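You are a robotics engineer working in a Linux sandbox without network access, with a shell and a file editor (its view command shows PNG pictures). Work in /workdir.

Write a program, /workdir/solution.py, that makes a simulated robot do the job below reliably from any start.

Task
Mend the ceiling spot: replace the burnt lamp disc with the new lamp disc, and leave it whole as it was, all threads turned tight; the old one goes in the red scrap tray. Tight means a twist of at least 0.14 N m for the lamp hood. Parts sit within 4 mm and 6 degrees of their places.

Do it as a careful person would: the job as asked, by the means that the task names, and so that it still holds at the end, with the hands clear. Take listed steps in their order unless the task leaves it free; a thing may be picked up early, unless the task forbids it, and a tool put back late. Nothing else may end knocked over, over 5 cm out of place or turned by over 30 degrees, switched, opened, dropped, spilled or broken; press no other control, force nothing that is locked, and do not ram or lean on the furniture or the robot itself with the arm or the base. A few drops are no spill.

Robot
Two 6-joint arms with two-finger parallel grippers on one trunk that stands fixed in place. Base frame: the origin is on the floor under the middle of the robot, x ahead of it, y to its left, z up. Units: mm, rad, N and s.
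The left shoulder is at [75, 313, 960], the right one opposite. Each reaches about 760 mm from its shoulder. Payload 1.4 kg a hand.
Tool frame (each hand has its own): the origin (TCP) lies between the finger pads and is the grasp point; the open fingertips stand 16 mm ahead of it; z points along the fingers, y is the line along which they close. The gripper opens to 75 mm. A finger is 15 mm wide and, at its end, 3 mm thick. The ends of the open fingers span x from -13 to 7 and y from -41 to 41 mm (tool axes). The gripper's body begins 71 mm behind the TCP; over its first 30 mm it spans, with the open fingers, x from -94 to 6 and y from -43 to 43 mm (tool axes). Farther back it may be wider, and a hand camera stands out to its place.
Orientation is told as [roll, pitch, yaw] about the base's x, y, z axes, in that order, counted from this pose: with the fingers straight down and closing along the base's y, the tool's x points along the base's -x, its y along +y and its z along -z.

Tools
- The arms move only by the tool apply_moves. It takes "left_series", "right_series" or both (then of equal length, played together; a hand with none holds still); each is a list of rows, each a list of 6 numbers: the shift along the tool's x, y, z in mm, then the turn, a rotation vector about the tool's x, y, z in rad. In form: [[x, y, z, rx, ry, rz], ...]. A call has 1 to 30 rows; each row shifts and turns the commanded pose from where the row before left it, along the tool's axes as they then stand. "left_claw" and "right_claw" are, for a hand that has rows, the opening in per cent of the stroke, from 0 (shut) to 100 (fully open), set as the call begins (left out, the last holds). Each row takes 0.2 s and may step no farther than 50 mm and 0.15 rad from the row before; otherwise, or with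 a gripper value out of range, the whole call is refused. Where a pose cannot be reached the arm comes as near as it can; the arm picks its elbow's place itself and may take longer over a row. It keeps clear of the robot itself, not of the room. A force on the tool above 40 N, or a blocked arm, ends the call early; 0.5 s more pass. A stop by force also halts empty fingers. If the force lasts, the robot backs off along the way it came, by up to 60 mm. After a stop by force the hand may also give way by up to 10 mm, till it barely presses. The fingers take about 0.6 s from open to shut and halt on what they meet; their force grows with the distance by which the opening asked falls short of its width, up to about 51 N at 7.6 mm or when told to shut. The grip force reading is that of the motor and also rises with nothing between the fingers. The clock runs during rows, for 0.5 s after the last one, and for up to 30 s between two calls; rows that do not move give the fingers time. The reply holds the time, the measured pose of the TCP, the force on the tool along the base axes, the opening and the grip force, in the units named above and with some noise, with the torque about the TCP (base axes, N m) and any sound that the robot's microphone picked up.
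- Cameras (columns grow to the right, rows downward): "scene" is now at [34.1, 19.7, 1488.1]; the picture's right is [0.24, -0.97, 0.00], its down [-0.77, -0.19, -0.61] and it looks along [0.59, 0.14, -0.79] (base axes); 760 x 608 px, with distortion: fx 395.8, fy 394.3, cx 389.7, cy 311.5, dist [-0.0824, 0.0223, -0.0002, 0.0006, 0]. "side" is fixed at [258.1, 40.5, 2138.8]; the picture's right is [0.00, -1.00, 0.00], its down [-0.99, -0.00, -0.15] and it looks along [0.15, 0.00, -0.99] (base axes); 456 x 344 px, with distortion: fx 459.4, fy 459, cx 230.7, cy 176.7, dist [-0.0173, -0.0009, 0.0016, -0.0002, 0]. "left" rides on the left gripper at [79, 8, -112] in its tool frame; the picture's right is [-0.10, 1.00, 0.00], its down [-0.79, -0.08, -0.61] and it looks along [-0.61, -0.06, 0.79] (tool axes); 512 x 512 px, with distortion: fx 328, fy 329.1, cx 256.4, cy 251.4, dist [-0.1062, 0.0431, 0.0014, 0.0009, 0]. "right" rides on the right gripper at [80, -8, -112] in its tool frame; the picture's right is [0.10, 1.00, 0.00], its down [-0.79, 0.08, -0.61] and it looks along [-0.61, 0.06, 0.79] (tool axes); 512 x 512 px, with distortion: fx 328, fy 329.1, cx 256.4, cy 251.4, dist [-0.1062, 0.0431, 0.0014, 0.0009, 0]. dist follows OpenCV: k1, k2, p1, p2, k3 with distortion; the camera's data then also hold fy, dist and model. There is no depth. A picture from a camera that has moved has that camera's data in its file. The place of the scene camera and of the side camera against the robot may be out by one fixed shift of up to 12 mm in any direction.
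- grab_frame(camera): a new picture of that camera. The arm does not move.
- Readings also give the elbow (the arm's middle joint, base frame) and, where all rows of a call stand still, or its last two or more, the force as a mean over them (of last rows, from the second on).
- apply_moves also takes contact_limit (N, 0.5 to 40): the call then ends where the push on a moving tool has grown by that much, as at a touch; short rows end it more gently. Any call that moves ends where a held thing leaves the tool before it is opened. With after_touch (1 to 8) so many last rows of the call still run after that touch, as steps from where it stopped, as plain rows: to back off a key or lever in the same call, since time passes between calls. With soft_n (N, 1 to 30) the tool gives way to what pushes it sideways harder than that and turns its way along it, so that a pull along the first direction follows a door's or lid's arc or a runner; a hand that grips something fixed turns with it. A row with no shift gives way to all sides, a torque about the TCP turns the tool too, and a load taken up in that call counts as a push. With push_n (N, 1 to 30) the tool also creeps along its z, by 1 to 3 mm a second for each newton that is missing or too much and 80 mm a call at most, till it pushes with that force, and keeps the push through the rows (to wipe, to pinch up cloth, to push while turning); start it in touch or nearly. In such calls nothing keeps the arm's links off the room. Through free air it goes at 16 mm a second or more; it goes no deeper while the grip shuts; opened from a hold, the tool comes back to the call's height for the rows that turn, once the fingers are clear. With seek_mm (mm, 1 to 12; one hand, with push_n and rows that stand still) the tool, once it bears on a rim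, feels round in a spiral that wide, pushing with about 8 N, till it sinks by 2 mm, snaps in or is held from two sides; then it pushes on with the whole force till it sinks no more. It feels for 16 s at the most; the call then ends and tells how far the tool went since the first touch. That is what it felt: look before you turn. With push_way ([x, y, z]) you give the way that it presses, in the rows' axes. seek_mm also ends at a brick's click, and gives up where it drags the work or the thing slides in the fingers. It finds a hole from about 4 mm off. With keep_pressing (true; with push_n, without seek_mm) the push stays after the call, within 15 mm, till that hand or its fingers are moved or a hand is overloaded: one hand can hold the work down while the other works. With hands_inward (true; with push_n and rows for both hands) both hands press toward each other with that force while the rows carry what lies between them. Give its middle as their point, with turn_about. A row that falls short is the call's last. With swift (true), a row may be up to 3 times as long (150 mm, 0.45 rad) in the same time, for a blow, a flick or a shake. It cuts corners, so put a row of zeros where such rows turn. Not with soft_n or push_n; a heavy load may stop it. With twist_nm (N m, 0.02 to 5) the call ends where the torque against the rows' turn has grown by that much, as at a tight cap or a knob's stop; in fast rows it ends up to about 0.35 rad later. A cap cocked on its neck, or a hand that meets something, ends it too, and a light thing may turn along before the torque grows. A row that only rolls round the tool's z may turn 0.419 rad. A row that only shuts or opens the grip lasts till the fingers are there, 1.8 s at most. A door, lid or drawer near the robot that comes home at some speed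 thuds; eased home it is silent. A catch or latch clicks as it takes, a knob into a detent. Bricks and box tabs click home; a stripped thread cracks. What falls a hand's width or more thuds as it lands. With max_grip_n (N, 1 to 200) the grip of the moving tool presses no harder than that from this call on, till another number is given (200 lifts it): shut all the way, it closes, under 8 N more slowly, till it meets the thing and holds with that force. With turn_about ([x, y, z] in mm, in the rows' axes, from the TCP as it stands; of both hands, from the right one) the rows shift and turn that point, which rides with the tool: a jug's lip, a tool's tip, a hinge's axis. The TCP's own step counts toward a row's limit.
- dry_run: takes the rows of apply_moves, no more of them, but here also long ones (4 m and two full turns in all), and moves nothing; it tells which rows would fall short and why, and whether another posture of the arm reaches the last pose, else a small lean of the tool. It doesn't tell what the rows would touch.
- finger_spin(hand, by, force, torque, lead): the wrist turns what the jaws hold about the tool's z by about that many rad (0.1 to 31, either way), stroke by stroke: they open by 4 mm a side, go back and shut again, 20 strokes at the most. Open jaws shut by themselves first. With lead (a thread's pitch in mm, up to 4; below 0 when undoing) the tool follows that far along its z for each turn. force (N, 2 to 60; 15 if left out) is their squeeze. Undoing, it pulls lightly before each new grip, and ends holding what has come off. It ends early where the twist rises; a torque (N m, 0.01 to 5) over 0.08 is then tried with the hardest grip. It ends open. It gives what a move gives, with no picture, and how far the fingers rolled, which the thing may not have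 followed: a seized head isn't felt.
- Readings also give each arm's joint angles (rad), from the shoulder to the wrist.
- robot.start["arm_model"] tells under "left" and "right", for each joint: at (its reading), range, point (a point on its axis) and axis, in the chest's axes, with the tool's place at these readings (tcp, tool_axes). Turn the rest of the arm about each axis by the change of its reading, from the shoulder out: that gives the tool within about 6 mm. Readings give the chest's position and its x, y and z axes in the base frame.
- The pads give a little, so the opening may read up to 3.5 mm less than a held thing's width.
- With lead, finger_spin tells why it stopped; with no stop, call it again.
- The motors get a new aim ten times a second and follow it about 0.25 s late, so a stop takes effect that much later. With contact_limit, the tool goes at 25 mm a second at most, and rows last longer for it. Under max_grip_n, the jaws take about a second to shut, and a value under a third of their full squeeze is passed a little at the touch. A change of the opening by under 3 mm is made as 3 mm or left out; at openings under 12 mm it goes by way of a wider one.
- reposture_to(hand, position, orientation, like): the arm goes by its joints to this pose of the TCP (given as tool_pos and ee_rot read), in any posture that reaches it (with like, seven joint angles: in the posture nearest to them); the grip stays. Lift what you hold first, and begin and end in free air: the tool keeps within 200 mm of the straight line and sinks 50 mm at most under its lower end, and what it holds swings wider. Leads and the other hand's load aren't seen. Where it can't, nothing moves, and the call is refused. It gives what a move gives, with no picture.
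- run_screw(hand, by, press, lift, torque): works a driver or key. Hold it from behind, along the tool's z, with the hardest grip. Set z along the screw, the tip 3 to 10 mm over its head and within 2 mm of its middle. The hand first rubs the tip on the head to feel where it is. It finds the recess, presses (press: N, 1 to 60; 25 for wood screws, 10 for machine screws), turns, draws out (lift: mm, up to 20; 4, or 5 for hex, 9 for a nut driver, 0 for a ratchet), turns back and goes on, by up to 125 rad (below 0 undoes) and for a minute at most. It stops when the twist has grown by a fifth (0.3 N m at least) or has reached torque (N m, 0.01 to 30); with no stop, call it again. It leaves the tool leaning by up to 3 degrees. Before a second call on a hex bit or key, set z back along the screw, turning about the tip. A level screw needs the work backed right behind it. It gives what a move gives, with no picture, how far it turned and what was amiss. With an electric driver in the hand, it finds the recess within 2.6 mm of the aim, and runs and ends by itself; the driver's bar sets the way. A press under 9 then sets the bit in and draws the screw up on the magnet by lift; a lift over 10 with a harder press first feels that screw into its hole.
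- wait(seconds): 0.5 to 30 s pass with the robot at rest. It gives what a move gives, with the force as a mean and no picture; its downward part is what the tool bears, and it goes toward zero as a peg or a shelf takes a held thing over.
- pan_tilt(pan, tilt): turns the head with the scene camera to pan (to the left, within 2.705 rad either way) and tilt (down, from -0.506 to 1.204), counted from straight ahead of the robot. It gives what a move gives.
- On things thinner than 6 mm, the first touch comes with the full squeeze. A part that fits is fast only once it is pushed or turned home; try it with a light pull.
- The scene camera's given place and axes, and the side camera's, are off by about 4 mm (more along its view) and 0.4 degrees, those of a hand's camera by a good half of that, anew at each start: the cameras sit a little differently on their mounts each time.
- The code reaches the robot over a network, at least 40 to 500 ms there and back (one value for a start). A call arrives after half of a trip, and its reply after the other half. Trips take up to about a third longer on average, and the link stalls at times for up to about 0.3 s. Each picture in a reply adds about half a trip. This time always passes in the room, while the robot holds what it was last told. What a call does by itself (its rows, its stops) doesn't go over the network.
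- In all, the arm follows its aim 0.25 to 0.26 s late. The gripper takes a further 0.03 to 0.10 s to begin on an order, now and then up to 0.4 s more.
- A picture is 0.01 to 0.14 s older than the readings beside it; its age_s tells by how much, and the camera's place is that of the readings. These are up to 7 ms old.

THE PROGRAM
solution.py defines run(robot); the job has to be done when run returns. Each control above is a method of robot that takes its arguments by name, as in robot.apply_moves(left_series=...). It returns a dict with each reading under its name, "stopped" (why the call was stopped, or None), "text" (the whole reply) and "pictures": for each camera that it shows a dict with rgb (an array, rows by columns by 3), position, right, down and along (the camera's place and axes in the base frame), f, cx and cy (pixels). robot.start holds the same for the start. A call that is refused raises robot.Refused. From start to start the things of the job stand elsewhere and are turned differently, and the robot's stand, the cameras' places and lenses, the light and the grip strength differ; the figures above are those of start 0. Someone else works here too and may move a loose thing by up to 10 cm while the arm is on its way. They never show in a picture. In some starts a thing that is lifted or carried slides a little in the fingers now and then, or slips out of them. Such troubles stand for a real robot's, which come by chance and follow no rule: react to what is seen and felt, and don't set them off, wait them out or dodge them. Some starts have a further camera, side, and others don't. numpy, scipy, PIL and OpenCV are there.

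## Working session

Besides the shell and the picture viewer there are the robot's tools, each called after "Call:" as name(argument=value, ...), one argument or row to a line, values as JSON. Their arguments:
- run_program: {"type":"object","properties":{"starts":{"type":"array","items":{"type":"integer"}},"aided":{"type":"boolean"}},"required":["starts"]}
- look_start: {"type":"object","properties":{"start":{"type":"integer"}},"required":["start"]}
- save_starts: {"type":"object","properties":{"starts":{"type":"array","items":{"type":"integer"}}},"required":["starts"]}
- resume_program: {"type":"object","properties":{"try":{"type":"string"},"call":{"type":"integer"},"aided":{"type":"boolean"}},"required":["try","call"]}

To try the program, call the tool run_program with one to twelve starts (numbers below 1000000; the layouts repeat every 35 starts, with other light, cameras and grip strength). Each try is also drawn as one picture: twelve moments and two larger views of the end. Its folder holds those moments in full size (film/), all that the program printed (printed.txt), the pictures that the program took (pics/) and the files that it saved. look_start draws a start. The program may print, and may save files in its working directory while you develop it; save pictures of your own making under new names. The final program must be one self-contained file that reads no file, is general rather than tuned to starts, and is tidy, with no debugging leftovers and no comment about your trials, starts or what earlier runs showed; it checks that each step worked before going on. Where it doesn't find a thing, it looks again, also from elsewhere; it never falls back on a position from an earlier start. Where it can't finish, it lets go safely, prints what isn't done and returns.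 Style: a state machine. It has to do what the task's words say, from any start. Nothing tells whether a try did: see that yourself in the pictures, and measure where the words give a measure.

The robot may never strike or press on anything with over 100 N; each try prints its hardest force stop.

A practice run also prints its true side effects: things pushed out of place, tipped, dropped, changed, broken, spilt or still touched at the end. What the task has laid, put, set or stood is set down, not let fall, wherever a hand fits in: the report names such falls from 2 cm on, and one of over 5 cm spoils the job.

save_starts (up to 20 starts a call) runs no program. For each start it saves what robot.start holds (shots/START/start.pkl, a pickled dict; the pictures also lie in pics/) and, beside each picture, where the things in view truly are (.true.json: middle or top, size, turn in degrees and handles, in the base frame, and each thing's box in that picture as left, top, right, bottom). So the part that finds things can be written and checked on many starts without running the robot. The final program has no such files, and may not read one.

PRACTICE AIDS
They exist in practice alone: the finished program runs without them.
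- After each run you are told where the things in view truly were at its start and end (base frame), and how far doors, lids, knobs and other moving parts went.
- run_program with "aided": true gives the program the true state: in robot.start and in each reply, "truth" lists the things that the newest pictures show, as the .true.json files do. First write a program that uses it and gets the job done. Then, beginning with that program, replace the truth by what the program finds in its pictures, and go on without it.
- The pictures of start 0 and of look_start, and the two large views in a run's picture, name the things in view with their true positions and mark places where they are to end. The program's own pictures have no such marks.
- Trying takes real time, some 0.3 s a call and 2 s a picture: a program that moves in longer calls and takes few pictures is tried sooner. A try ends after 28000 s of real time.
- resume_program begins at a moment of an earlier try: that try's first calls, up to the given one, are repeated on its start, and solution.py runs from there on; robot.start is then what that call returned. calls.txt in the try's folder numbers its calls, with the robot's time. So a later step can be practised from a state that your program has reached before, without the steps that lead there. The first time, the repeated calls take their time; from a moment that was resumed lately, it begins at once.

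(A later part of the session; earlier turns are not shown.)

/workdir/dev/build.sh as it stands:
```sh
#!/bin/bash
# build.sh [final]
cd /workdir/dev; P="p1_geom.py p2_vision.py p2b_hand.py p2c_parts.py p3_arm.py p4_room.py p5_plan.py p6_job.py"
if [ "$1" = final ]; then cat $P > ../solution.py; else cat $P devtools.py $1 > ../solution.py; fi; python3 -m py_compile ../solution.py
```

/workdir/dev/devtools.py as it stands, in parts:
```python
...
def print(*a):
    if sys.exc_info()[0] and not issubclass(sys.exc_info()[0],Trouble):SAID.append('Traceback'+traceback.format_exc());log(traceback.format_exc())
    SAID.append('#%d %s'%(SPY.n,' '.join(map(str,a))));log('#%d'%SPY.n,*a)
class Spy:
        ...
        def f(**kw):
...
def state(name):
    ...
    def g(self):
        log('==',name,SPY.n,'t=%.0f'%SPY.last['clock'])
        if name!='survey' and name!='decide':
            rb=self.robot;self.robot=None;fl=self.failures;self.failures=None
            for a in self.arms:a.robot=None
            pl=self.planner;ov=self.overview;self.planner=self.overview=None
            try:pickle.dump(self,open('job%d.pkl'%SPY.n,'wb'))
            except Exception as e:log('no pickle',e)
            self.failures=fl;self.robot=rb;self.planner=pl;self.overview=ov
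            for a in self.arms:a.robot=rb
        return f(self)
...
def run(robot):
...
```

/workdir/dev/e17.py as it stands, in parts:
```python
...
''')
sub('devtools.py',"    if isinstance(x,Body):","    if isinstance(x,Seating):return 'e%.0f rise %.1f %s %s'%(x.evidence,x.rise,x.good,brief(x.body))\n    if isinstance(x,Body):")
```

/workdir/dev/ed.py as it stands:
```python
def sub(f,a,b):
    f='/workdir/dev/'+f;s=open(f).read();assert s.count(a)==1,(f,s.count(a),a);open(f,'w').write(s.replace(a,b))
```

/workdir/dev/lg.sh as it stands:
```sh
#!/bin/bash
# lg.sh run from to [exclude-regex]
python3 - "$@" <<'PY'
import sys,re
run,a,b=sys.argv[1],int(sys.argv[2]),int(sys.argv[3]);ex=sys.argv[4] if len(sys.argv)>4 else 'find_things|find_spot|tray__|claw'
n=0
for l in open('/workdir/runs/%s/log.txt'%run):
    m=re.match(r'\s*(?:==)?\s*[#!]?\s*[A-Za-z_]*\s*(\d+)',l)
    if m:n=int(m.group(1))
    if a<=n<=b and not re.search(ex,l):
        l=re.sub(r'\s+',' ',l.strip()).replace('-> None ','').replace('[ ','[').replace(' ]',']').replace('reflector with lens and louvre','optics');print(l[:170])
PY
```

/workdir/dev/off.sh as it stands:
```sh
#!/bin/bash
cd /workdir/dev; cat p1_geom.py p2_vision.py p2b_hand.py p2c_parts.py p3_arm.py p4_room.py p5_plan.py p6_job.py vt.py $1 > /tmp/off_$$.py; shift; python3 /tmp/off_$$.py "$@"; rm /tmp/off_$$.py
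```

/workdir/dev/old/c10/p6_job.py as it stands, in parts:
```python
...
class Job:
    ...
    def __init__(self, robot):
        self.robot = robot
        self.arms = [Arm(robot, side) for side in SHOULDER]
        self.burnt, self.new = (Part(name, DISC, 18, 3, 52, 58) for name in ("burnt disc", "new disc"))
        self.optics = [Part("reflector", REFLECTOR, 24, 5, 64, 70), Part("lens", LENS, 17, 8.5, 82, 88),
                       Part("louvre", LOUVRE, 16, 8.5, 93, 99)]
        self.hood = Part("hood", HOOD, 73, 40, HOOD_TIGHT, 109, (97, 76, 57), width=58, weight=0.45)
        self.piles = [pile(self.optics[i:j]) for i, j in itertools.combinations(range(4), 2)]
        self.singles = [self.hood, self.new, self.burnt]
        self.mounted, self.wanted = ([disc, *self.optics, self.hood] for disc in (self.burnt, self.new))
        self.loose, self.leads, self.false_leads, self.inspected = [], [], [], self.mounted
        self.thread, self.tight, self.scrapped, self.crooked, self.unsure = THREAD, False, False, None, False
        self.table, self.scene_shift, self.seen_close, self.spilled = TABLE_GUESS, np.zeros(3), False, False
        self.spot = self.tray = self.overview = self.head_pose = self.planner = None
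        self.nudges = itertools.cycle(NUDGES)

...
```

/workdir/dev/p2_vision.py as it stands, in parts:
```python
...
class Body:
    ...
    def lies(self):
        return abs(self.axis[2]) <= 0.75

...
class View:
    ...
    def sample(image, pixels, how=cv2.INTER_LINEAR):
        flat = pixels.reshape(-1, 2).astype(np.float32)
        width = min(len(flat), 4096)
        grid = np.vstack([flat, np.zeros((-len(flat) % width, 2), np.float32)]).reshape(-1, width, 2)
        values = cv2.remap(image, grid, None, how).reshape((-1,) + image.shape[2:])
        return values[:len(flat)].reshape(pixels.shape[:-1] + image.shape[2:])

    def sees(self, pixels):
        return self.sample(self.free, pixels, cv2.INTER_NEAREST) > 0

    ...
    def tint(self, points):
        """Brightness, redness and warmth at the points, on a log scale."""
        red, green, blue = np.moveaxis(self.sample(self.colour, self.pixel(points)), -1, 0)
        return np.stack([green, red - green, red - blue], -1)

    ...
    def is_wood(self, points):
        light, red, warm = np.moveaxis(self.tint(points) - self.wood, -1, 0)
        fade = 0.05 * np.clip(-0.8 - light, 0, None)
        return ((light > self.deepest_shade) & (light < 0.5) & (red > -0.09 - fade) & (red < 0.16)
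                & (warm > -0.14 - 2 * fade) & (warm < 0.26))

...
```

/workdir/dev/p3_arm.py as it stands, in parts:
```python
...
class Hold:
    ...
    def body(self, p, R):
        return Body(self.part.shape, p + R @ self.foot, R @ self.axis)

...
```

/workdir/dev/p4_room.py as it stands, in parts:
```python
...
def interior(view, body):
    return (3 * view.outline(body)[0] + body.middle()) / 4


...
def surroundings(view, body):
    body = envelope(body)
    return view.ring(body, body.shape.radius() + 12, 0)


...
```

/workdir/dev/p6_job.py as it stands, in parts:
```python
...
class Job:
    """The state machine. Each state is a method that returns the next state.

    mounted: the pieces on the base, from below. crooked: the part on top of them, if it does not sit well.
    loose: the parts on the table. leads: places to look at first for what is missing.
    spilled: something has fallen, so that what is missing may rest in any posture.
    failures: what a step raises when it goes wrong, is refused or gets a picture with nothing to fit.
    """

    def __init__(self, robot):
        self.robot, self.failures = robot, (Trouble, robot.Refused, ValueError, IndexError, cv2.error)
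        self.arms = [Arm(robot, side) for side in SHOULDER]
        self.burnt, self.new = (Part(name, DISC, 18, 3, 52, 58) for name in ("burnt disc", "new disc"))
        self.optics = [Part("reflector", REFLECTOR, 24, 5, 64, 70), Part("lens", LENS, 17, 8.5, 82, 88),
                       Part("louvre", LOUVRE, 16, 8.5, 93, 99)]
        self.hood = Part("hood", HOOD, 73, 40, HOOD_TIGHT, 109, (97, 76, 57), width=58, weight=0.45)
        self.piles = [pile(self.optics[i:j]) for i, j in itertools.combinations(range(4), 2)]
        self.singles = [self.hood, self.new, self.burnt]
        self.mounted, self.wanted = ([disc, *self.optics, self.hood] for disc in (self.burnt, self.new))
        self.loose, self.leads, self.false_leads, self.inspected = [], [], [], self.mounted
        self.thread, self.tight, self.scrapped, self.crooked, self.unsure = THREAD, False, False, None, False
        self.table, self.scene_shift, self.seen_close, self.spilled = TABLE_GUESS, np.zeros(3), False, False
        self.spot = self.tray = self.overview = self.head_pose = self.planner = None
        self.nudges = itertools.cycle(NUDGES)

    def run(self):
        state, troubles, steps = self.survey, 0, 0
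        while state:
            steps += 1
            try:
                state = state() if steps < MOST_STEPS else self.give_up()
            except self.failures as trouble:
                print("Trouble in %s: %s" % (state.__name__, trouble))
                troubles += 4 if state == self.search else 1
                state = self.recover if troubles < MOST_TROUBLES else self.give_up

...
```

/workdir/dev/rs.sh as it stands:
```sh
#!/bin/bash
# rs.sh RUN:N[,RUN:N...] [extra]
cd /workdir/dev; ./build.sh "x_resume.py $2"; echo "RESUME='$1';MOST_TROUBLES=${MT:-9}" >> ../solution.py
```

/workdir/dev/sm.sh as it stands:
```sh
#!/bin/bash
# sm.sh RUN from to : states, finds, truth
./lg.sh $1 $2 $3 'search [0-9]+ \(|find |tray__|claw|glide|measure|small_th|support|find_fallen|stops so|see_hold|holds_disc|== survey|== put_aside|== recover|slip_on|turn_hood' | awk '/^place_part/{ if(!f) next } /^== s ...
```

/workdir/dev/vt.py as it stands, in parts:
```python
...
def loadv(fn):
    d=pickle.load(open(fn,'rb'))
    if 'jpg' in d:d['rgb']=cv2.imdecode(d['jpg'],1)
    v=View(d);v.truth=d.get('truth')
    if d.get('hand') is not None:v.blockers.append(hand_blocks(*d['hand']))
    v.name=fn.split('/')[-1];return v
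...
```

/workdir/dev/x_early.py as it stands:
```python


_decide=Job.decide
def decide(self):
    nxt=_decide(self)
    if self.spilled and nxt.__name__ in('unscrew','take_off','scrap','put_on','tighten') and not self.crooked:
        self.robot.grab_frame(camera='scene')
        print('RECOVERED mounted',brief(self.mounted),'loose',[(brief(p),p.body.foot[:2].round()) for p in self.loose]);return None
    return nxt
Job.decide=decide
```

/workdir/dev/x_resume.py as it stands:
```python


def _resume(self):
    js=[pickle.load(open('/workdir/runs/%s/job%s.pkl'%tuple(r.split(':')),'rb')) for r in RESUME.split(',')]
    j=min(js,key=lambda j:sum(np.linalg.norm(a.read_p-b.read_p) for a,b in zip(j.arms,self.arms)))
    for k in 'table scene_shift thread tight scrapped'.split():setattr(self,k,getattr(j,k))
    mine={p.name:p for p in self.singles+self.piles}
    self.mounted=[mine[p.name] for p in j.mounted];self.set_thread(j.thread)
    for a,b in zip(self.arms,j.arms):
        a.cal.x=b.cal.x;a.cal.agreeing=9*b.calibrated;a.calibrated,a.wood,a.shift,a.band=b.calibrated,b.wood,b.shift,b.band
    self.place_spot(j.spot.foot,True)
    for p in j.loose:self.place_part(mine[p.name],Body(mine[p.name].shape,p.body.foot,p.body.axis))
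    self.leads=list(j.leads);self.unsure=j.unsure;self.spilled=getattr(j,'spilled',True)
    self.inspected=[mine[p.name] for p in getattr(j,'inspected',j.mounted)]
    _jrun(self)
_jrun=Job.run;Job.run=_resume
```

Call:
run_program(
  starts=[82,83,84,85,86,87,94,96,97,102],
  aided=true,
)

```text
start 82: the program ran to its end; ended at 381 s after 147 calls; force stops 0; side effects: none; picture: runs/054_start82/film.png
truly, at the start (base frame, mm): spot lamp base middle [383.0, 211.0, 769.0], turned -45.0 degrees; new lamp disc middle [492.0, 42.0, 749.0], turned -80.0 degrees; frosted lens middle [383.0, 211.0, 830.0], turned -45.0 degrees; louvre middle [383.0, 211.0, 841.0], turned -45.0 degrees; lamp hood middle [383.0, 211.0, 817.0], turned -45.0 degrees; red scrap tray top [580.0, -42.0, 744.0], turned -45.0 degrees; spout middle [134.0, 485.0, 754.0], turned -5.0 degrees; leaflet middle [546.0, 377.0, 873.0], turned -28.0 degrees; scrap tray middle [580.0, -42.0, 751.0], turned -45.0 degrees; vent cap middle [49.0, 530.0, 748.0], turned -45.0 degrees; press top middle [198.0, 636.0, 750.0], turned -45.0 degrees
truly, at the end (base frame, mm): spot lamp base middle [384.0, 211.0, 769.0], turned -45.0 degrees; new lamp disc middle [492.0, 42.0, 749.0], turned -80.0 degrees; reflector middle [389.0, 156.0, 771.0], turned 11.0 degrees; frosted lens middle [390.0, 138.0, 763.0], turned -18.0 degrees; louvre middle [209.0, 66.0, 54.0], turned -168.0 degrees; lamp hood middle [385.0, 82.0, 776.0], turned 49.0 degrees; burnt lamp disc middle [385.0, 211.0, 801.0], turned -45.0 degrees; red scrap tray top [580.0, -42.0, 744.0], turned -45.0 degrees; scrap tray middle [580.0, -42.0, 751.0], turned -45.0 degrees; leaflet middle [546.0, 377.0,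 873.0], turned -28.0 degrees
#119 DROP refle+lens+louvr in set_down foot [374. 198. 149.]
 0.8:
                                           ~~~~~~~~~~~~^^^^^^^^^^^^^^^^^^^^^^
  File "solution.py", line 312, in is_wood
    light, red, warm = np.moveaxis(self.tint(points) - self.wood, -1, 0)
                                   ~~~~~~~~~^^^^^^^^
  File "solution.py", line 294, in tint
    red, green, blue = np.moveaxis(self.sample(self.colour, self.pixel(points)), -1, 0)
                                   ~~~~~~~~~~~^^^^^^^^^^^^^^^^^^^^^^^^^^^^^^^^^
  File "solution.py", line 277, in sample
    grid = np.vstack([flat, np.zeros((-len(flat) % width, 2), np.float32)]).reshape(-1, width, 2)
                                      ~~~~~~~~~~~^~~~~~~
ZeroDivisionError: integer modulo by zero

 0.8:
                                           ~~~~~~~~~~~~^^^^^^^^^^^^^^^^^^^^^^
  File "solution.py", line 312, in is_wood
    light, red, warm = np.moveaxis(self.tint(points) - self.wood, -1, 0)
                                   ~~~~~~~~~^^^^^^^^
  File "solution.py", line 294, in tint
    red, green, blue = np.moveaxis(self.sample(self.colour, self.pixel(points)), -1, 0)
                                   ~~~~~~~~~~~^^^^^^^^^^^^^^^^^^^^^^^^^^^^^^^^^
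  File "solution.py", line 277, in sample
    grid = np.vstack([flat, np.zeros((-len(flat) % width, 2), np.float32)]).reshape(-1, width, 2)
                                      ~~~~~~~~~~~^~~~~~~
ZeroDivisionError: integer modulo by zero

#147 end clock 380 pics 46 cpu 125

start 83: the program ran to its end; ended at 942 s after 472 calls; force stops 0; side effects: none; picture: runs/054_start83/film.png
truly, at the start (base frame, mm): spot lamp base middle [459.0, 105.0, 769.0], turned -69.0 degrees; new lamp disc middle [300.0, 73.0, 749.0], turned -55.0 degrees; louvre middle [459.0, 105.0, 841.0], turned -69.0 degrees; lamp hood middle [459.0, 105.0, 817.0], turned -69.0 degrees; red scrap tray top [544.0, -148.0, 744.0], turned -45.0 degrees; scrap tray middle [544.0, -148.0, 751.0], turned -45.0 degrees; leaflet middle [639.0, 229.0, 873.0], turned -51.0 degrees; press top middle [163.0, 530.0, 750.0], turned -45.0 degrees
truly, at the end (base frame, mm): spot lamp base middle [457.0, 105.0, 769.0], turned -74.0 degrees; new lamp disc middle [457.0, 105.0, 801.0], turned -45.0 degrees; louvre middle [457.0, 105.0, 841.0], turned -69.0 degrees; lamp hood middle [457.0, 105.0, 817.0], turned 53.0 degrees; burnt lamp disc middle [554.0, -145.0, 753.0], turned 153.0 degrees; red scrap tray top [544.0, -148.0, 744.0], turned -45.0 degrees; press top middle [163.0, 530.0, 750.0], turned -45.0 degrees; pump body middle [-13.0, 550.0, 769.0], turned -45.0 degrees; scrap tray middle [544.0, -148.0, 751.0], turned -45.0 degrees; leaflet middle [183.0, 749.0, 873.0], turned -45.0 degrees; leaflet middle [639.0, 229.0, 873.0], turned -51.0 degrees
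#98 DROP hood in set_down foot [448. 109. 197.]
#181 DROP burnt in lay_in_tray foot [448. 114. 147.]
#226 scrap: a pose is out of the right arm's reach
#264 scrap: the burnt disc is not where it was
#472 Done: the new disc is in, the hood is tight and the burnt disc lies in the tray.
#472 end clock 941 pics 160 cpu 98

start 84: the program ran to its end; ended at 947 s after 331 calls; force stops 0; side effects: none; picture: runs/054_start84/film.png
truly, at the start (base frame, mm): spot lamp base middle [435.0, 218.0, 769.0], turned -48.0 degrees; new lamp disc middle [593.0, 129.0, 749.0], turned 93.0 degrees; frosted lens middle [435.0, 218.0, 830.0], turned -48.0 degrees; louvre middle [435.0, 218.0, 841.0], turned -48.0 degrees; lamp hood middle [435.0, 218.0, 817.0], turned -48.0 degrees; red scrap tray top [615.0, -7.0, 744.0], turned -45.0 degrees; spout middle [169.0, 521.0, 754.0], turned -5.0 degrees; scrap tray middle [615.0, -7.0, 751.0], turned -45.0 degrees; riser pipe middle [180.0, 612.0, 770.0], turned -45.0 degrees; leaflet middle [656.0, 397.0, 873.0], turned -52.0 degrees
truly, at the end (base frame, mm): spot lamp base middle [437.0, 218.0, 769.0], turned -47.0 degrees; new lamp disc middle [524.0, 123.0, 749.0], turned 121.0 degrees; reflector middle [438.0, 217.0, 816.0], turned -47.0 degrees; frosted lens middle [438.0, 217.0, 830.0], turned -47.0 degrees; louvre middle [438.0, 217.0, 841.0], turned -46.0 degrees; lamp hood middle [366.0, 230.0, 784.0], turned 86.0 degrees; burnt lamp disc middle [437.0, 218.0, 801.0], turned -47.0 degrees; red scrap tray top [615.0, -7.0, 744.0], turned -45.0 degrees; press top middle [233.0, 672.0, 750.0], turned -45.0 degrees
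#98 DROP hood in set_down foot [413. 224. 195.]
#164 DROP new d in set_down foot [545. 108.  23.]
#249 search: not found: hood
#327 search: not found: hood
#331 Not done: the burnt disc is not in the tray; the new disc is not in place; the hood is not in place; the 
#331 end clock 947 pics 127 cpu 278

start 85: the program ran to its end; ended at 529 s after 222 calls; force stops 0; side effects: spot burnt was dropped, not set down; picture: runs/054_start85/film.png
truly, at the start (base frame, mm): spot lamp base middle [488.0, 80.0, 769.0], turned -87.0 degrees; new lamp disc middle [290.0, 83.0, 749.0], turned 77.0 degrees; louvre middle [488.0, 80.0, 841.0], turned -87.0 degrees; lamp hood middle [488.0, 80.0, 817.0], turned -87.0 degrees; red scrap tray top [544.0, -78.0, 744.0], turned -45.0 degrees; leaflet middle [569.0, 291.0, 873.0], turned -49.0 degrees; scrap tray middle [544.0, -78.0, 751.0], turned -45.0 degrees
truly, at the end (base frame, mm): spot lamp base middle [486.0, 81.0, 769.0], turned -85.0 degrees; new lamp disc middle [290.0, 83.0, 749.0], turned 77.0 degrees; reflector middle [431.0, 29.0, 752.0], turned -77.0 degrees; frosted lens middle [430.0, 29.0, 766.0], turned -75.0 degrees; louvre middle [383.0, -28.0, 748.0], turned 3.0 degrees; lamp hood middle [387.0, 172.0, 776.0], turned 26.0 degrees; burnt lamp disc middle [477.0, 43.0, 774.0], turned 174.0 degrees; red scrap tray top [547.0, -80.0, 744.0], turned -46.0 degrees; leaflet middle [569.0, 291.0, 873.0], turned -49.0 degrees; scrap tray middle [547.0, -80.0, 751.0], turned -46.0 degrees
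#119 DROP refle+lens+louvr in set_down foot [424.  16. 154.]
#163 DROP burnt in lay_in_tray foot [516. -11. 125.]
 0.8:
                                           ~~~~~~~~~~~~^^^^^^^^^^^^^^^^^^^^^^
  File "solution.py", line 312, in is_wood
    light, red, warm = np.moveaxis(self.tint(points) - self.wood, -1, 0)
                                   ~~~~~~~~~^^^^^^^^
  File "solution.py", line 294, in tint
    red, green, blue = np.moveaxis(self.sample(self.colour, self.pixel(points)), -1, 0)
                                   ~~~~~~~~~~~^^^^^^^^^^^^^^^^^^^^^^^^^^^^^^^^^
  File "solution.py", line 277, in sample
    grid = np.vstack([flat, np.zeros((-len(flat) % width, 2), np.float32)]).reshape(-1, width, 2)
                                      ~~~~~~~~~~~^~~~~~~
ZeroDivisionError: integer modulo by zero

 0.8:
                                           ~~~~~~~~~~~~^^^^^^^^^^^^^^^^^^^^^^
  File "solution.py", line 312, in is_wood
    light, red, warm = np.moveaxis(self.tint(points) - self.wood, -1, 0)
                                   ~~~~~~~~~^^^^^^^^
  File "solution.py", line 294, in tint
    red, green, blue = np.moveaxis(self.sample(self.colour, self.pixel(points)), -1, 0)
                                   ~~~~~~~~~~~^^^^^^^^^^^^^^^^^^^^^^^^^^^^^^^^^
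  File "solution.py", line 277, in sample
    grid = np.vstack([flat, np.zeros((-len(flat) % width, 2), np.float32)]).reshape(-1, width, 2)
                                      ~~~~~~~~~~~^~~~~~~
ZeroDivisionError: integer modulo by zero

#222 end clock 529 pics 76 cpu 128

start 86: the program ran to its end; ended at 287 s after 135 calls; force stops 0; side effects: pump riser tipped; pump riser was pushed out of place; picture: runs/054_start86/film.png
truly, at the start (base frame, mm): spot lamp base middle [413.0, 135.0, 769.0], turned -56.0 degrees; new lamp disc middle [289.0, 371.0, 749.0], turned 110.0 degrees; frosted lens middle [413.0, 135.0, 830.0], turned -56.0 degrees; louvre middle [413.0, 135.0, 841.0], turned -56.0 degrees; lamp hood middle [413.0, 135.0, 817.0], turned -56.0 degrees; red scrap tray top [509.0, -42.0, 744.0], turned -45.0 degrees; scrap tray middle [509.0, -42.0, 751.0], turned -45.0 degrees; leaflet middle [500.0, 451.0, 873.0], turned -34.0 degrees
truly, at the end (base frame, mm): spot lamp base middle [413.0, 134.0, 769.0], turned -55.0 degrees; new lamp disc middle [289.0, 371.0, 749.0], turned 110.0 degrees; reflector middle [515.0, 295.0, 752.0], turned 57.0 degrees; frosted lens middle [357.0, 145.0, 754.0], turned -119.0 degrees; louvre middle [18.0, 833.0, 763.0], turned -65.0 degrees; lamp hood middle [287.0, 111.0, 776.0], turned 39.0 degrees; burnt lamp disc middle [414.0, 134.0, 801.0], turned -55.0 degrees; red scrap tray top [509.0, -42.0, 744.0], turned -45.0 degrees; scrap tray middle [509.0, -42.0, 751.0], turned -45.0 degrees; leaflet middle [500.0, 451.0, 873.0], turned -34.0 degrees
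#119 DROP refle+lens+louvr in set_down foot [401. 175. 160.]
 0.8:
                                           ~~~~~~~~~~~~^^^^^^^^^^^^^^^^^^^^^^
  File "solution.py", line 312, in is_wood
    light, red, warm = np.moveaxis(self.tint(points) - self.wood, -1, 0)
                                   ~~~~~~~~~^^^^^^^^
  File "solution.py", line 294, in tint
    red, green, blue = np.moveaxis(self.sample(self.colour, self.pixel(points)), -1, 0)
                                   ~~~~~~~~~~~^^^^^^^^^^^^^^^^^^^^^^^^^^^^^^^^^
  File "solution.py", line 277, in sample
    grid = np.vstack([flat, np.zeros((-len(flat) % width, 2), np.float32)]).reshape(-1, width, 2)
                                      ~~~~~~~~~~~^~~~~~~
ZeroDivisionError: integer modulo by zero

 0.8:
                                           ~~~~~~~~~~~~^^^^^^^^^^^^^^^^^^^^^^
  File "solution.py", line 312, in is_wood
    light, red, warm = np.moveaxis(self.tint(points) - self.wood, -1, 0)
                                   ~~~~~~~~~^^^^^^^^
  File "solution.py", line 294, in tint
    red, green, blue = np.moveaxis(self.sample(self.colour, self.pixel(points)), -1, 0)
                                   ~~~~~~~~~~~^^^^^^^^^^^^^^^^^^^^^^^^^^^^^^^^^
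  File "solution.py", line 277, in sample
    grid = np.vstack([flat, np.zeros((-len(flat) % width, 2), np.float32)]).reshape(-1, width, 2)
                                      ~~~~~~~~~~~^~~~~~~
ZeroDivisionError: integer modulo by zero

#135 end clock 287 pics 40 cpu 41

start 87: the program ran to its end; ended at 725 s after 416 calls; force stops 0; side effects: none; picture: runs/054_start87/film.png
truly, at the start (base frame, mm): spot lamp base middle [503.0, 101.0, 769.0], turned -102.0 degrees; new lamp disc middle [476.0, -21.0, 749.0], turned -98.0 degrees; frosted lens middle [503.0, 101.0, 830.0], turned -102.0 degrees; louvre middle [503.0, 101.0, 841.0], turned -102.0 degrees; lamp hood middle [503.0, 101.0, 817.0], turned -102.0 degrees; red scrap tray top [614.0, -119.0, 744.0], turned 47.0 degrees; spout middle [588.0, 348.0, 754.0], turned -50.0 degrees; scrap tray middle [614.0, -119.0, 751.0], turned 47.0 degrees
truly, at the end (base frame, mm): spot lamp base middle [506.0, 99.0, 769.0], turned -103.0 degrees; new lamp disc middle [506.0, 99.0, 801.0], turned -63.0 degrees; frosted lens middle [507.0, 99.0, 830.0], turned -103.0 degrees; louvre middle [507.0, 99.0, 841.0], turned -106.0 degrees; lamp hood middle [506.0, 99.0, 817.0], turned -37.0 degrees; burnt lamp disc middle [618.0, -114.0, 753.0], turned -147.0 degrees; red scrap tray top [614.0, -119.0, 744.0], turned 47.0 degrees; vent cap middle [560.0, 440.0, 748.0], turned -90.0 degrees; spout middle [588.0, 348.0, 754.0], turned -50.0 degrees
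#119 DROP refle+lens+louvr in set_down foot [515. 106. 134.]
#282 DROP hood in mount foot [487. 228.  77.]
#416 Done: the new disc is in, the hood is tight and the burnt disc lies in the tray.
#416 end clock 724 pics 139 cpu 53

start 94: the program ran to its end; ended at 416 s after 155 calls; force stops 0; side effects: none; picture: runs/054_start94/film.png
truly, at the start (base frame, mm): spot lamp base middle [460.0, 140.0, 769.0], turned -58.0 degrees; new lamp disc middle [323.0, 23.0, 749.0], turned -21.0 degrees; frosted lens middle [460.0, 140.0, 830.0], turned -58.0 degrees; louvre middle [460.0, 140.0, 841.0], turned -58.0 degrees; lamp hood middle [460.0, 140.0, 817.0], turned -58.0 degrees; red scrap tray top [545.0, -148.0, 744.0], turned -45.0 degrees; leaflet middle [604.0, 303.0, 873.0], turned -43.0 degrees; scrap tray middle [545.0, -148.0, 751.0], turned -45.0 degrees
truly, at the end (base frame, mm): 
#119 DROP refle+lens+louvr in set_down foot [462. 113. 149.]
 0.8:
                                           ~~~~~~~~~~~~^^^^^^^^^^^^^^^^^^^^^^
  File "solution.py", line 312, in is_wood
    light, red, warm = np.moveaxis(self.tint(points) - self.wood, -1, 0)
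                                   ~~~~~~~~~^^^^^^^^
  File "solution.py", line 294, in tint
    red, green, blue = np.moveaxis(self.sample(self.colour, self.pixel(points)), -1, 0)
                                   ~~~~~~~~~~~^^^^^^^^^^^^^^^^^^^^^^^^^^^^^^^^^
  File "solution.py", line 277, in sample
    grid = np.vstack([flat, np.zeros((-len(flat) % width, 2), np.float32)]).reshape(-1, width, 2)
                                      ~~~~~~~~~~~^~~~~~~
ZeroDivisionError: integer modulo by zero

 0.8:
                                           ~~~~~~~~~~~~^^^^^^^^^^^^^^^^^^^^^^
  File "solution.py", line 312, in is_wood
    light, red, warm = np.moveaxis(self.tint(points) - self.wood, -1, 0)
                                   ~~~~~~~~~^^^^^^^^
  File "solution.py", line 294, in tint
    red, green, blue = np.moveaxis(self.sample(self.colour, self.pixel(points)), -1, 0)
                                   ~~~~~~~~~~~^^^^^^^^^^^^^^^^^^^^^^^^^^^^^^^^^
  File "solution.py", line 277, in sample
    grid = np.vstack([flat, np.zeros((-len(flat) % width, 2), np.float32)]).reshape(-1, width, 2)
                                      ~~~~~~~~~~~^~~~~~~
ZeroDivisionError: integer modulo by zero

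#155 end clock 416 pics 50 cpu 112

start 96: the program ran to its end; ended at 1101 s after 430 calls; force stops 0; side effects: none; picture: runs/054_start96/film.png
truly, at the start (base frame, mm): spot lamp base middle [394.0, 99.0, 769.0], turned -9.0 degrees; new lamp disc middle [382.0, 267.0, 749.0], turned -122.0 degrees; frosted lens middle [394.0, 99.0, 830.0], turned -9.0 degrees; louvre middle [394.0, 99.0, 841.0], turned -9.0 degrees; lamp hood middle [394.0, 99.0, 817.0], turned -9.0 degrees; red scrap tray top [509.0, -113.0, 744.0], turned -45.0 degrees; scrap tray middle [509.0, -113.0, 751.0], turned -45.0 degrees; leaflet middle [604.0, 312.0, 873.0], turned -53.0 degrees
truly, at the end (base frame, mm): spot lamp base middle [395.0, 97.0, 769.0], turned -7.0 degrees; new lamp disc middle [394.0, 97.0, 801.0], turned -170.0 degrees; reflector middle [313.0, 187.0, 752.0], turned -3.0 degrees; frosted lens middle [313.0, 187.0, 766.0], turned -9.0 degrees; louvre middle [309.0, 187.0, 782.0], turned 21.0 degrees; lamp hood middle [271.0, 68.0, 776.0], turned 93.0 degrees; burnt lamp disc middle [511.0, -112.0, 753.0], turned -23.0 degrees; red scrap tray top [509.0, -113.0, 744.0], turned -45.0 degrees; scrap tray middle [509.0, -113.0, 751.0], turned -45.0 degrees; leaflet middle [604.0, 312.0, 873.0], turned -53.0 degrees
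#175 DROP new d in mount foot [411. 263.  56.]
#237 DROP refle+lens+louvr in mount foot [335. 185.  81.]
#306 stand_up: the lens with louvre is not where it was
#391 search: the louvre is not where it was
#395 recover: the left arm was stopped: out of reach
 0.8:
                                           ~~~~~~~~~~~~^^^^^^^^^^^^^^^^^^^^^^
  File "solution.py", line 312, in is_wood
    light, red, warm = np.moveaxis(self.tint(points) - self.wood, -1, 0)
                                   ~~~~~~~~~^^^^^^^^
  File "solution.py", line 294, in tint
    red, green, blue = np.moveaxis(self.sample(self.colour, self.pixel(points)), -1, 0)
                                   ~~~~~~~~~~~^^^^^^^^^^^^^^^^^^^^^^^^^^^^^^^^^
  File "solution.py", line 277, in sample
    grid = np.vstack([flat, np.zeros((-len(flat) % width, 2), np.float32)]).reshape(-1, width, 2)
                                      ~~~~~~~~~~~^~~~~~~
ZeroDivisionError: integer modulo by zero

 0.8:
                                           ~~~~~~~~~~~~^^^^^^^^^^^^^^^^^^^^^^
  File "solution.py", line 312, in is_wood
    light, red, warm = np.moveaxis(self.tint(points) - self.wood, -1, 0)
                                   ~~~~~~~~~^^^^^^^^
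  File "solution.py", line 294, in tint
    red, green, blue = np.moveaxis(self.sample(self.colour, self.pixel(points)), -1, 0)
                                   ~~~~~~~~~~~^^^^^^^^^^^^^^^^^^^^^^^^^^^^^^^^^
  File "solution.py", line 277, in sample
    grid = np.vstack([flat, np.zeros((-len(flat) % width, 2), np.float32)]).reshape(-1, width, 2)
                                      ~~~~~~~~~~~^~~~~~~
ZeroDivisionError: integer modulo by zero

#430 end clock 1101 pics 165 cpu 322

start 97: the program ran to its end; ended at 760 s after 295 calls; force stops 0; side effects: none; picture: runs/054_start97/film.png
truly, at the start (base frame, mm): spot lamp base middle [350.0, 130.0, 769.0], turned 0.0 degrees; new lamp disc middle [274.0, 330.0, 749.0], turned -103.0 degrees; frosted lens middle [350.0, 130.0, 830.0], turned 0.0 degrees; louvre middle [350.0, 130.0, 841.0], turned 0.0 degrees; lamp hood middle [350.0, 130.0, 817.0], turned 0.0 degrees; red scrap tray top [419.0, 260.0, 744.0], turned 124.0 degrees; scrap tray middle [419.0, 260.0, 751.0], turned 124.0 degrees; leaflet middle [581.0, 388.0, 873.0], turned -44.0 degrees; spout middle [64.0, 556.0, 754.0], turned -5.0 degrees
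truly, at the end (base frame, mm): spot lamp base middle [351.0, 129.0, 769.0], turned 2.0 degrees; new lamp disc middle [297.0, 535.0, 749.0], turned -120.0 degrees; reflector middle [350.0, 130.0, 816.0], turned 5.0 degrees; frosted lens middle [350.0, 130.0, 830.0], turned 6.0 degrees; louvre middle [349.0, 131.0, 841.0], turned 7.0 degrees; lamp hood middle [286.0, 156.0, 774.0], turned 58.0 degrees; burnt lamp disc middle [351.0, 129.0, 801.0], turned 3.0 degrees; red scrap tray top [419.0, 260.0, 744.0], turned 124.0 degrees; scrap tray middle [419.0, 260.0, 751.0], turned 124.0 degrees; leaflet middle [581.0, 388.0, 873.0], turned -44.0 degrees; vent cap middle [-21.0, 601.0, 748.0], turned -45.0 degrees
#98 DROP hood in set_down foot [317. 143. 186.]
#111 inspect: the spot is not where it was
#195 search: not found: hood
#207 inspect: the spot is not where it was
#291 search: not found: hood
#295 Not done: the burnt disc is not in the tray; the new disc is not in place; the hood is not in place; the 
#295 end clock 760 pics 110 cpu 212

start 102: the program ran to its end; ended at 1478 s after 562 calls; force stops 0; side effects: none; picture: runs/054_start102/film.png
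truly, at the start (base frame, mm): spot lamp base middle [535.0, 166.0, 769.0], turned -43.0 degrees; new lamp disc middle [465.0, 329.0, 749.0], turned 133.0 degrees; frosted lens middle [535.0, 166.0, 830.0], turned -43.0 degrees; louvre middle [535.0, 166.0, 841.0], turned -43.0 degrees; lamp hood middle [535.0, 166.0, 817.0], turned -43.0 degrees; red scrap tray top [374.0, 161.0, 744.0], turned 47.0 degrees; scrap tray middle [374.0, 161.0, 751.0], turned 47.0 degrees; leaflet middle [622.0, 412.0, 873.0], turned -46.0 degrees; spout middle [134.0, 485.0, 754.0], turned -5.0 degrees; riser pipe middle [145.0, 576.0, 770.0], turned -45.0 degrees
truly, at the end (base frame, mm): spot lamp base middle [536.0, 168.0, 769.0], turned -42.0 degrees; new lamp disc middle [536.0, 168.0, 801.0], turned 111.0 degrees; reflector middle [511.0, 100.0, 752.0], turned -52.0 degrees; frosted lens middle [513.0, 103.0, 771.0], turned -50.0 degrees; louvre middle [283.0, 427.0, 748.0], turned -139.0 degrees; lamp hood middle [271.0, 218.0, 776.0], turned -170.0 degrees; burnt lamp disc middle [381.0, 167.0, 753.0], turned -62.0 degrees; red scrap tray top [382.0, 164.0, 744.0], turned 47.0 degrees; scrap tray middle [382.0, 164.0, 751.0], turned 47.0 degrees; spout middle [134.0, 485.0, 754.0], turned -5.0 degrees; vent cap middle [49.0, 530.0, 748.0], turned -45.0 degrees; riser pipe middle [145.0, 576.0, 770.0], turned -45.0 degrees; press top middle [198.0, 636.0, 750.0], turned -45.0 degrees
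#98 DROP hood in set_down foot [509. 104. 186.]
#336 DROP refle+lens+louvr in set_down foot [510. 123. 170.]
#463 put_on: the reflector with lens is not where it was
#499 put_on: the reflector with lens is not where it was
 0.8:
                                           ~~~~~~~~~~~~^^^^^^^^^^^^^^^^^^^^^^
  File "solution.py", line 312, in is_wood
    light, red, warm = np.moveaxis(self.tint(points) - self.wood, -1, 0)
                                   ~~~~~~~~~^^^^^^^^
  File "solution.py", line 294, in tint
    red, green, blue = np.moveaxis(self.sample(self.colour, self.pixel(points)), -1, 0)
                                   ~~~~~~~~~~~^^^^^^^^^^^^^^^^^^^^^^^^^^^^^^^^^
  File "solution.py", line 277, in sample
    grid = np.vstack([flat, np.zeros((-len(flat) % width, 2), np.float32)]).reshape(-1, width, 2)
                                      ~~~~~~~~~~~^~~~~~~
ZeroDivisionError: integer modulo by zero

 0.8:
                                           ~~~~~~~~~~~~^^^^^^^^^^^^^^^^^^^^^^
  File "solution.py", line 312, in is_wood
    light, red, warm = np.moveaxis(self.tint(points) - self.wood, -1, 0)
                                   ~~~~~~~~~^^^^^^^^
  File "solution.py", line 294, in tint
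    red, green, blue = np.moveaxis(self.sample(self.colour, self.pixel(points)), -1, 0)
                                   ~~~~~~~~~~~^^^^^^^^^^^^^^^^^^^^^^^^^^^^^^^^^
  File "solution.py", line 277, in sample
    grid = np.vstack([flat, np.zeros((-len(flat) % width, 2), np.float32)]).reshape(-1, width, 2)
                                      ~~~~~~~~~~~^~~~~~~
ZeroDivisionError: integer modulo by zero

#562 end clock 1477 pics 200 cpu 497
```

```bash
cd /workdir/dev; ls ../runs | tail -4; grep -n "def sample" -A7 p2_vision.py; grep -n "def on_table" -A8 p4_room.py; tail -5 ../solution.py | cut -c1-120; grep -h -B14 "ZeroDivisionError" ../runs/054_start82/log.txt | grep File | tail -8; grep -A24 "Traceback" ../runs/054_start82/log.txt | grep File | head -12
```

```text
054_start87
054_start94
054_start96
054_start97
153:    def sample(image, pixels, how=cv2.INTER_LINEAR):
154-        flat = pixels.reshape(-1, 2).astype(np.float32)
155-        width = min(len(flat), 4096)
156-        grid = np.vstack([flat, np.zeros((-len(flat) % width, 2), np.float32)]).reshape(-1, width, 2)
157-        values = cv2.remap(image, grid, None, how).reshape((-1,) + image.shape[2:])
158-        return values[:len(flat)].reshape(pixels.shape[:-1] + image.shape[2:])
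159-
160-    def sees(self, pixels):
35:def on_table(view, body):
36-    """Whether there is mostly bare table round the body; a lying one must also stand out from it."""
37-    around = surroundings(view, body)
38-    if len(around) <= 5 or body.lies() and view.is_wood(interior(view, body)).mean() > 0.8:
39-        return False
40-    return view.is_wood(around).mean() > (0.65 if body.lies() else 0.5)
41-
42-
43-def shown_share(view, body):
        self.aim,self.way,self.load=self.motors.copy(),np.zeros(6),np.zeros(6);self.doubt+=np.diag(100*DRIFT**2)
        return 'the held thing left the tool'
    return _send2(self,aims,**k)
Arm.send=send
MOST_TROUBLES=10
  File "solution.py", line 930, in on_table
  File "solution.py", line 312, in is_wood
  File "solution.py", line 294, in tint
  File "solution.py", line 277, in sample
  File "solution.py", line 930, in on_table
  File "solution.py", line 312, in is_wood
  File "solution.py", line 294, in tint
  File "solution.py", line 277, in sample
  File "solution.py", line 2156, in run
  File "solution.py", line 2053, in run
  File "solution.py", line 1287, in run
  File "solution.py", line 2121, in g
  File "solution.py", line 1376, in search
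  File "solution.py", line 1724, in look_for_missing
  File "solution.py", line 2104, in g
  File "solution.py", line 1625, in find_fallen
  File "solution.py", line 2104, in g
  File "solution.py", line 2156, in run
  File "solution.py", line 2053, in run
  File "solution.py", line 1287, in run
```

```bash
cd /workdir/dev; python3 - <<'E'
from ed import sub
sub('p2_vision.py','''        width = min(len(flat), 4096)
        grid = np.vstack([flat, np.zeros((-len(flat) % width, 2), np.float32)]).reshape(-1, width, 2)
        values = cv2.remap(image, grid, None, how).reshape((-1,) + image.shape[2:])
''','''        width = min(len(flat) + 1, 4096)
        padded = np.vstack([flat, np.zeros((width - len(flat) % width, 2), np.float32)]).reshape(-1, width, 2)
        values = cv2.remap(image, padded, None, how).reshape((-1,) + image.shape[2:])
''')
sub('p4_room.py','''    around = surroundings(view, body)
    if len(around) <= 5 or body.lies() and view.is_wood(interior(view, body)).mean() > 0.8:
''','''    around, inside = surroundings(view, body), interior(view, body)
    if min(len(around), len(inside)) <= 5 or body.lies() and view.is_wood(inside).mean() > 0.8:
''')
sub('p6_job.py','''        self.robot, self.failures = robot, (Trouble, robot.Refused, ValueError, IndexError, cv2.error)
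''','''        self.robot = robot
''')
sub('p6_job.py','''    failures: what a step raises when it goes wrong, is refused or gets a picture with nothing to fit.
''','')
sub('p6_job.py','''    def run(self):
        state, troubles''','''    def run(self):
        """Runs the states; whatever goes wrong in one of them leads to recovery, and at last to giving up."""
        state, troubles''')
sub('p6_job.py','''            except self.failures as trouble:
                print("Trouble in''','''            except Exception as trouble:
                print("Trouble in''')
sub('p6_job.py','''            except self.failures as trouble:
                print("Trouble while''','''            except Exception as trouble:
                print("Trouble while''')
sub('devtools.py',';fl=self.failures;self.failures=None','')
sub('devtools.py','self.failures=fl;','')
sub('devtools.py',"SAID.append('Traceback'+traceback.format_exc())","SAID.append('BUG '+repr(sys.exc_info()[1]))")
E
cat > t67.py <<'E'
import warnings;warnings.simplefilter('error',RuntimeWarning)
v=loadv('/workdir/runs/054_start82/'+sorted(f for f in __import__('os').listdir('/workdir/runs/054_start82') if f.startswith('v'))[-1])
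print(v.tint(np.zeros((0,3))).shape,v.sees(np.zeros((0,2))).shape)
for n in (1,5,4095,4096,4097,8192,10000):
    px=np.random.default_rng(n).integers(0,500,(n,2));assert (v.sample(v.light,px.astype(float))==v.light[px[:,1],px[:,0]]).all(),n
print('sampling ok')
E
./off.sh t67.py; for r in 85 94 96 102; do echo $r $(grep "^== search" ../runs/054_start$r/log.txt | awk '{print $3}'); done
```

```text
(0, 3) (0,)
sampling ok
85 131 183
94 131
96 196 250 325 414
102 118 174 202 230 261 290 318 348 381 405 482 518
```

```bash
cd /workdir/dev; for r in 84 97 85 96 102; do echo "-- $r"; grep "^    T" ../runs/054_start$r/log.txt | grep -v " t0$" | awk -v r=$r '{print}' | tail -3 | cut -c1-190; done; ./sm.sh 054_start84 98 135 | head -20;  ./sm.sh 054_start97 98 125 | head -20
```

```text
-- 84
    T 96 frosted lens 437 217 830 y-47 t0 | hood 436 219 829 y64 t1
    T 323 new disc 524 122 771 y121 t1
-- 97
-- 85
    T 96 hood 486 82 831 y20 t1
-- 96
    T 96 frosted lens 396 95 830 y-7 t0 | louvre 396 95 841 y-7 t0 | hood 395 97 829 y104 t1
    T 154 burnt disc 394 96 807 y-8 t1
    T 245 reflector 313 187 752 y-3 t0 | frosted lens 313 187 766 y-9 t0 | louvre 309 187 782 y21 t19
-- 102
    T 451 new disc 535 169 809 y111 t1
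    T 499 reflector 510 100 752 y-52 t0 | frosted lens 513 103 772 y-50 t16
    T 505 reflector 511 100 752 y-52 t0 | frosted lens 513 103 771 y-50 t17
#98 DROP hood in set_down foot [413. 224. 195.]
#100 Trouble in take_off: the left arm was stopped: the held thing left the tool
T 105 reflector 438 217 816 y-47 t0 | lens 438 217 830 y-47 t0 | louvre 438 217 841 y-46 t0 | hood 366 230 784 y86 t125 | burnt di
== inspect 109
== search 118
#98 DROP hood in set_down foot [317. 143. 186.]
#100 Trouble in take_off: the left arm was stopped: the held thing left the tool
T 105 base 351 129 769 y2 t0 | reflector 350 130 816 y5 t0 | lens 350 130 830 y6 t0 | louvre 349 131 841 y7 t0 | hood 286 156 774 
== inspect 109
#111 Trouble in inspect: the spot is not where it was
== inspect 121
```

```bash
cd /workdir/dev; grep "find 4[0-9][0-9] see_part\|support 40[0-9]\|support 41[0-9]" ../runs/054_start102/log.txt | tail -7 | cut -c1-150; grep -n "find 463\|find 499" ../runs/054_start102/log.txt | cut -c1-150; grep "^    T" ../runs/054_start94/log.txt | tail -2 | cut -c1-220; ./rs.sh 054_start94:131,054_start96:414 x_early.py
```

```text
      find 440 see_part r5 B[455.3 334.9 744.2] ax[-0.2 -0.1] q0.69 e50 d [0.4 0.8 0.3]
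      find 461 see_part r22 B[505.3  98.7 742.7] ax[ 0.1 -0.2] q0.46 e12 d [-0.7 -1.4 -1.2]
      find 463 see_part r8 B[508.4 100.5 742.4] ax[ 0. -0.] q0.42 e4 d [ 3.1  1.9 -1.5]
      find 493 see_part r22 B[505.6 104.  748.4] ax[-0.  -0.1] q0.50 e22 d [0.3 5.1 4.5]
      find 495 see_part r8 B[505.1 105.7 752.6] ax[-0.3 -0.1] q0.46 e18 d [-0.5  1.7  8.7]
      find 497 see_part r8 B[506.4 107.4 751.8] ax[-0.2 -0.1] q0.41 e1 d [1.4 1.7 7.9]
      find 499 see_part r5 B[510.  106.9 748.7] ax[-0.  -0.1] q0.39 e-3 d [ 3.6 -0.5  4.8]
985:      find 463 see_part r8 B[508.4 100.5 742.4] ax[ 0. -0.] q0.42 e4 d [ 3.1  1.9 -1.5]
1148:      find 499 see_part r5 B[510.  106.9 748.7] ax[-0.  -0.1] q0.39 e-3 d [ 3.6 -0.5  4.8]
    T 106 hood 331 166 776 y42 t0
    T 116 reflector 461 139 823 y-58 t0 | frosted lens 462 139 838 y-58 t0 | louvre 462 139 848 y-58 t0 | burnt disc 462 140 801 y-58 t0
```

Call:
resume_program(
  try="054_start94",
  call=131,
  aided=true,
)

```text
start 94: the program ran to its end; ended at 1009 s after 230 calls; force stops 0; side effects: none; picture: runs/055_start94/film.png
truly, at the start (base frame, mm): spot lamp base middle [460.0, 140.0, 769.0], turned -58.0 degrees; new lamp disc middle [323.0, 23.0, 749.0], turned -21.0 degrees; frosted lens middle [460.0, 140.0, 830.0], turned -58.0 degrees; louvre middle [460.0, 140.0, 841.0], turned -58.0 degrees; lamp hood middle [460.0, 140.0, 817.0], turned -58.0 degrees; red scrap tray top [545.0, -148.0, 744.0], turned -45.0 degrees; leaflet middle [604.0, 303.0, 873.0], turned -43.0 degrees; scrap tray middle [545.0, -148.0, 751.0], turned -45.0 degrees
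truly, at the end (base frame, mm): spot lamp base middle [461.0, 140.0, 769.0], turned -58.0 degrees; new lamp disc middle [323.0, 23.0, 749.0], turned -21.0 degrees; reflector middle [267.0, 367.0, 764.0], turned 153.0 degrees; frosted lens middle [567.0, 11.0, 748.0], turned -71.0 degrees; louvre middle [444.0, -2.0, 748.0], turned -54.0 degrees; lamp hood middle [331.0, 166.0, 776.0], turned 42.0 degrees; burnt lamp disc middle [462.0, 140.0, 801.0], turned -58.0 degrees; red scrap tray top [545.0, -148.0, 744.0], turned -45.0 degrees; press top middle [162.0, 530.0, 750.0], turned -45.0 degrees; pump body middle [-13.0, 550.0, 769.0], turned -45.0 degrees; leaflet middle [183.0, 749.0, 873.0], turned -45.0 degrees; scrap tray middle [545.0, -148.0, 751.0], turned -45.0 degrees; leaflet middle [604.0, 303.0, 873.0], turned -43.0 degrees
#101 search: not found: louvre
#162 stand_up: the reflector is not where it was
#224 stand_up: no arm can carry the louvre
#226 stand_up: no arm can carry the louvre
#228 stand_up: no arm can carry the louvre
#230 stand_up: no arm can carry the louvre
#230 Not done: the burnt disc is not in the tray; the new disc is not in place; the reflector is not in place;
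#230 end clock 1009 pics 97 cpu 268
```

```bash
cd /workdir/dev; ./sm.sh 055_start94 0 226 150 | head -40; grep "support.*louvr" ../runs/055_start94/log.txt | cut -c1-110 | head -20
```

```text
== search 2
P 6 (lens B[476.4 65.7 743.6] ax[-0.1 0.1] q0.88 e34) 
P 14 (refle B[441. -41.5 768.8] ax[-0.1 -0.] q0.72 e51) INV
calibrate 73 (right B[466.7 131.3 742.7] ax[0. 0.] q0.00 e0 8 3) [-5. 8. -11. 30. 21. -31. 0. 1. -1. 6. 11. 0.] [1.59 0.74 -0.55] [462.05 134.37 741.3
carry 79 (lens table[476. 66. 743.] None) -> (1.06 right 0.55 1.52 0.55 0.53 table[568. 0. 743.])
P 81 (lens B[476.4 61.9 743.6] ax[-0.2 0.2] q0.88 e107) 
P 83 (lens B[476. 62.5 743.4] ax[-0.3 0.3] q0.84 e106) 
P 85 (lens B[475.9 62.3 743.4] ax[-0.2 0.3] q0.82 e103) 
P 87 (lens B[475.6 62.3 743.3] ax[-0.2 0.3] q0.84 e109) 
P 90 (lens B[475.9 62. 743.2] ax[-0.2 0.3] q0.83 e104) 
P 92 (lens B[475.8 62.1 743.] ax[-0.2 0.3] q0.85 e109) 
P 94 (lens B[477.5 62.5 742.9] ax[-0.1 0.2] q0.84 e90) 
P 99 (lens B[570.1 2.1 743.8] ax[-0.6 -0.4] q0.00 e0) 
#101 Trouble in search: not found: louvre
P 107 (new d B[324. 14. 742.7] ax[-0. -0.] q0.71 e16) 
P 107 (hood B[334.7 158.7 742.7] ax[0. 0.] q0.89 e36) 
P 107 (refle B[441.3 -38.5 766.3] ax[0. -0.] q0.90 e28) INV
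P 107 (lens B[571.3 1.3 742.9] ax[-0. 0.] q0.66 e14) 
== inspect 107
== search 112
P 153 (louvr B[480.1 -176.7 766.5] ax[71.4 69.9] q0.76 e62) LIES
== stand_up 154
righting 154 (refle) -> (1.91 left 0.90 -0.73 -0.77 0.97 table[280. 360. 754.])
T 158 base 461 140 769 y-58 t0 | new disc 323 23 749 y-21 t0 | reflector 437 -31 752 y38 t180 | lens 567 11 748 y-71 t0 | louvre 449 4 759 y-27 t49 | 
T 160 reflector 429 -41 752 y37 t180 | louvre 451 -6 759 y-46 t49
#162 Trouble in stand_up: the reflector is not where it was
== inspect 172
== search 181
P 185 (refle B[423.6 -54.7 766.9] ax[0.1 0.1] q0.94 e88) INV
== stand_up 186
righting 186 (louvr) -> (inf None 0 0 0 0 None)
righting 186 (refle) -> (2.09 left 0.90 -1.17 -0.77 1.03 table[268. 372. 754.])
T 202 reflector 422 -47 752 y39 t180 | louvre 444 -4 756 y-50 t28
T 215 reflector 267 367 764 y153 t90 | louvre 444 -2 748 y-54 t0
== search 219
P 223 (refle B[276.7 370.8 768.6] ax[-46.5 -88.6] q0.84 e73) LIES
== stand_up 224
righting 224 (louvr) -> (inf None 0 0 0 0 None)
#224 Trouble in stand_up: no arm can carry the louvre
== stand_up 226
      support 153 louvr -0.01 [ 486. -171.  766.] [ 0.7  0.7 -0. ] q0.76
```

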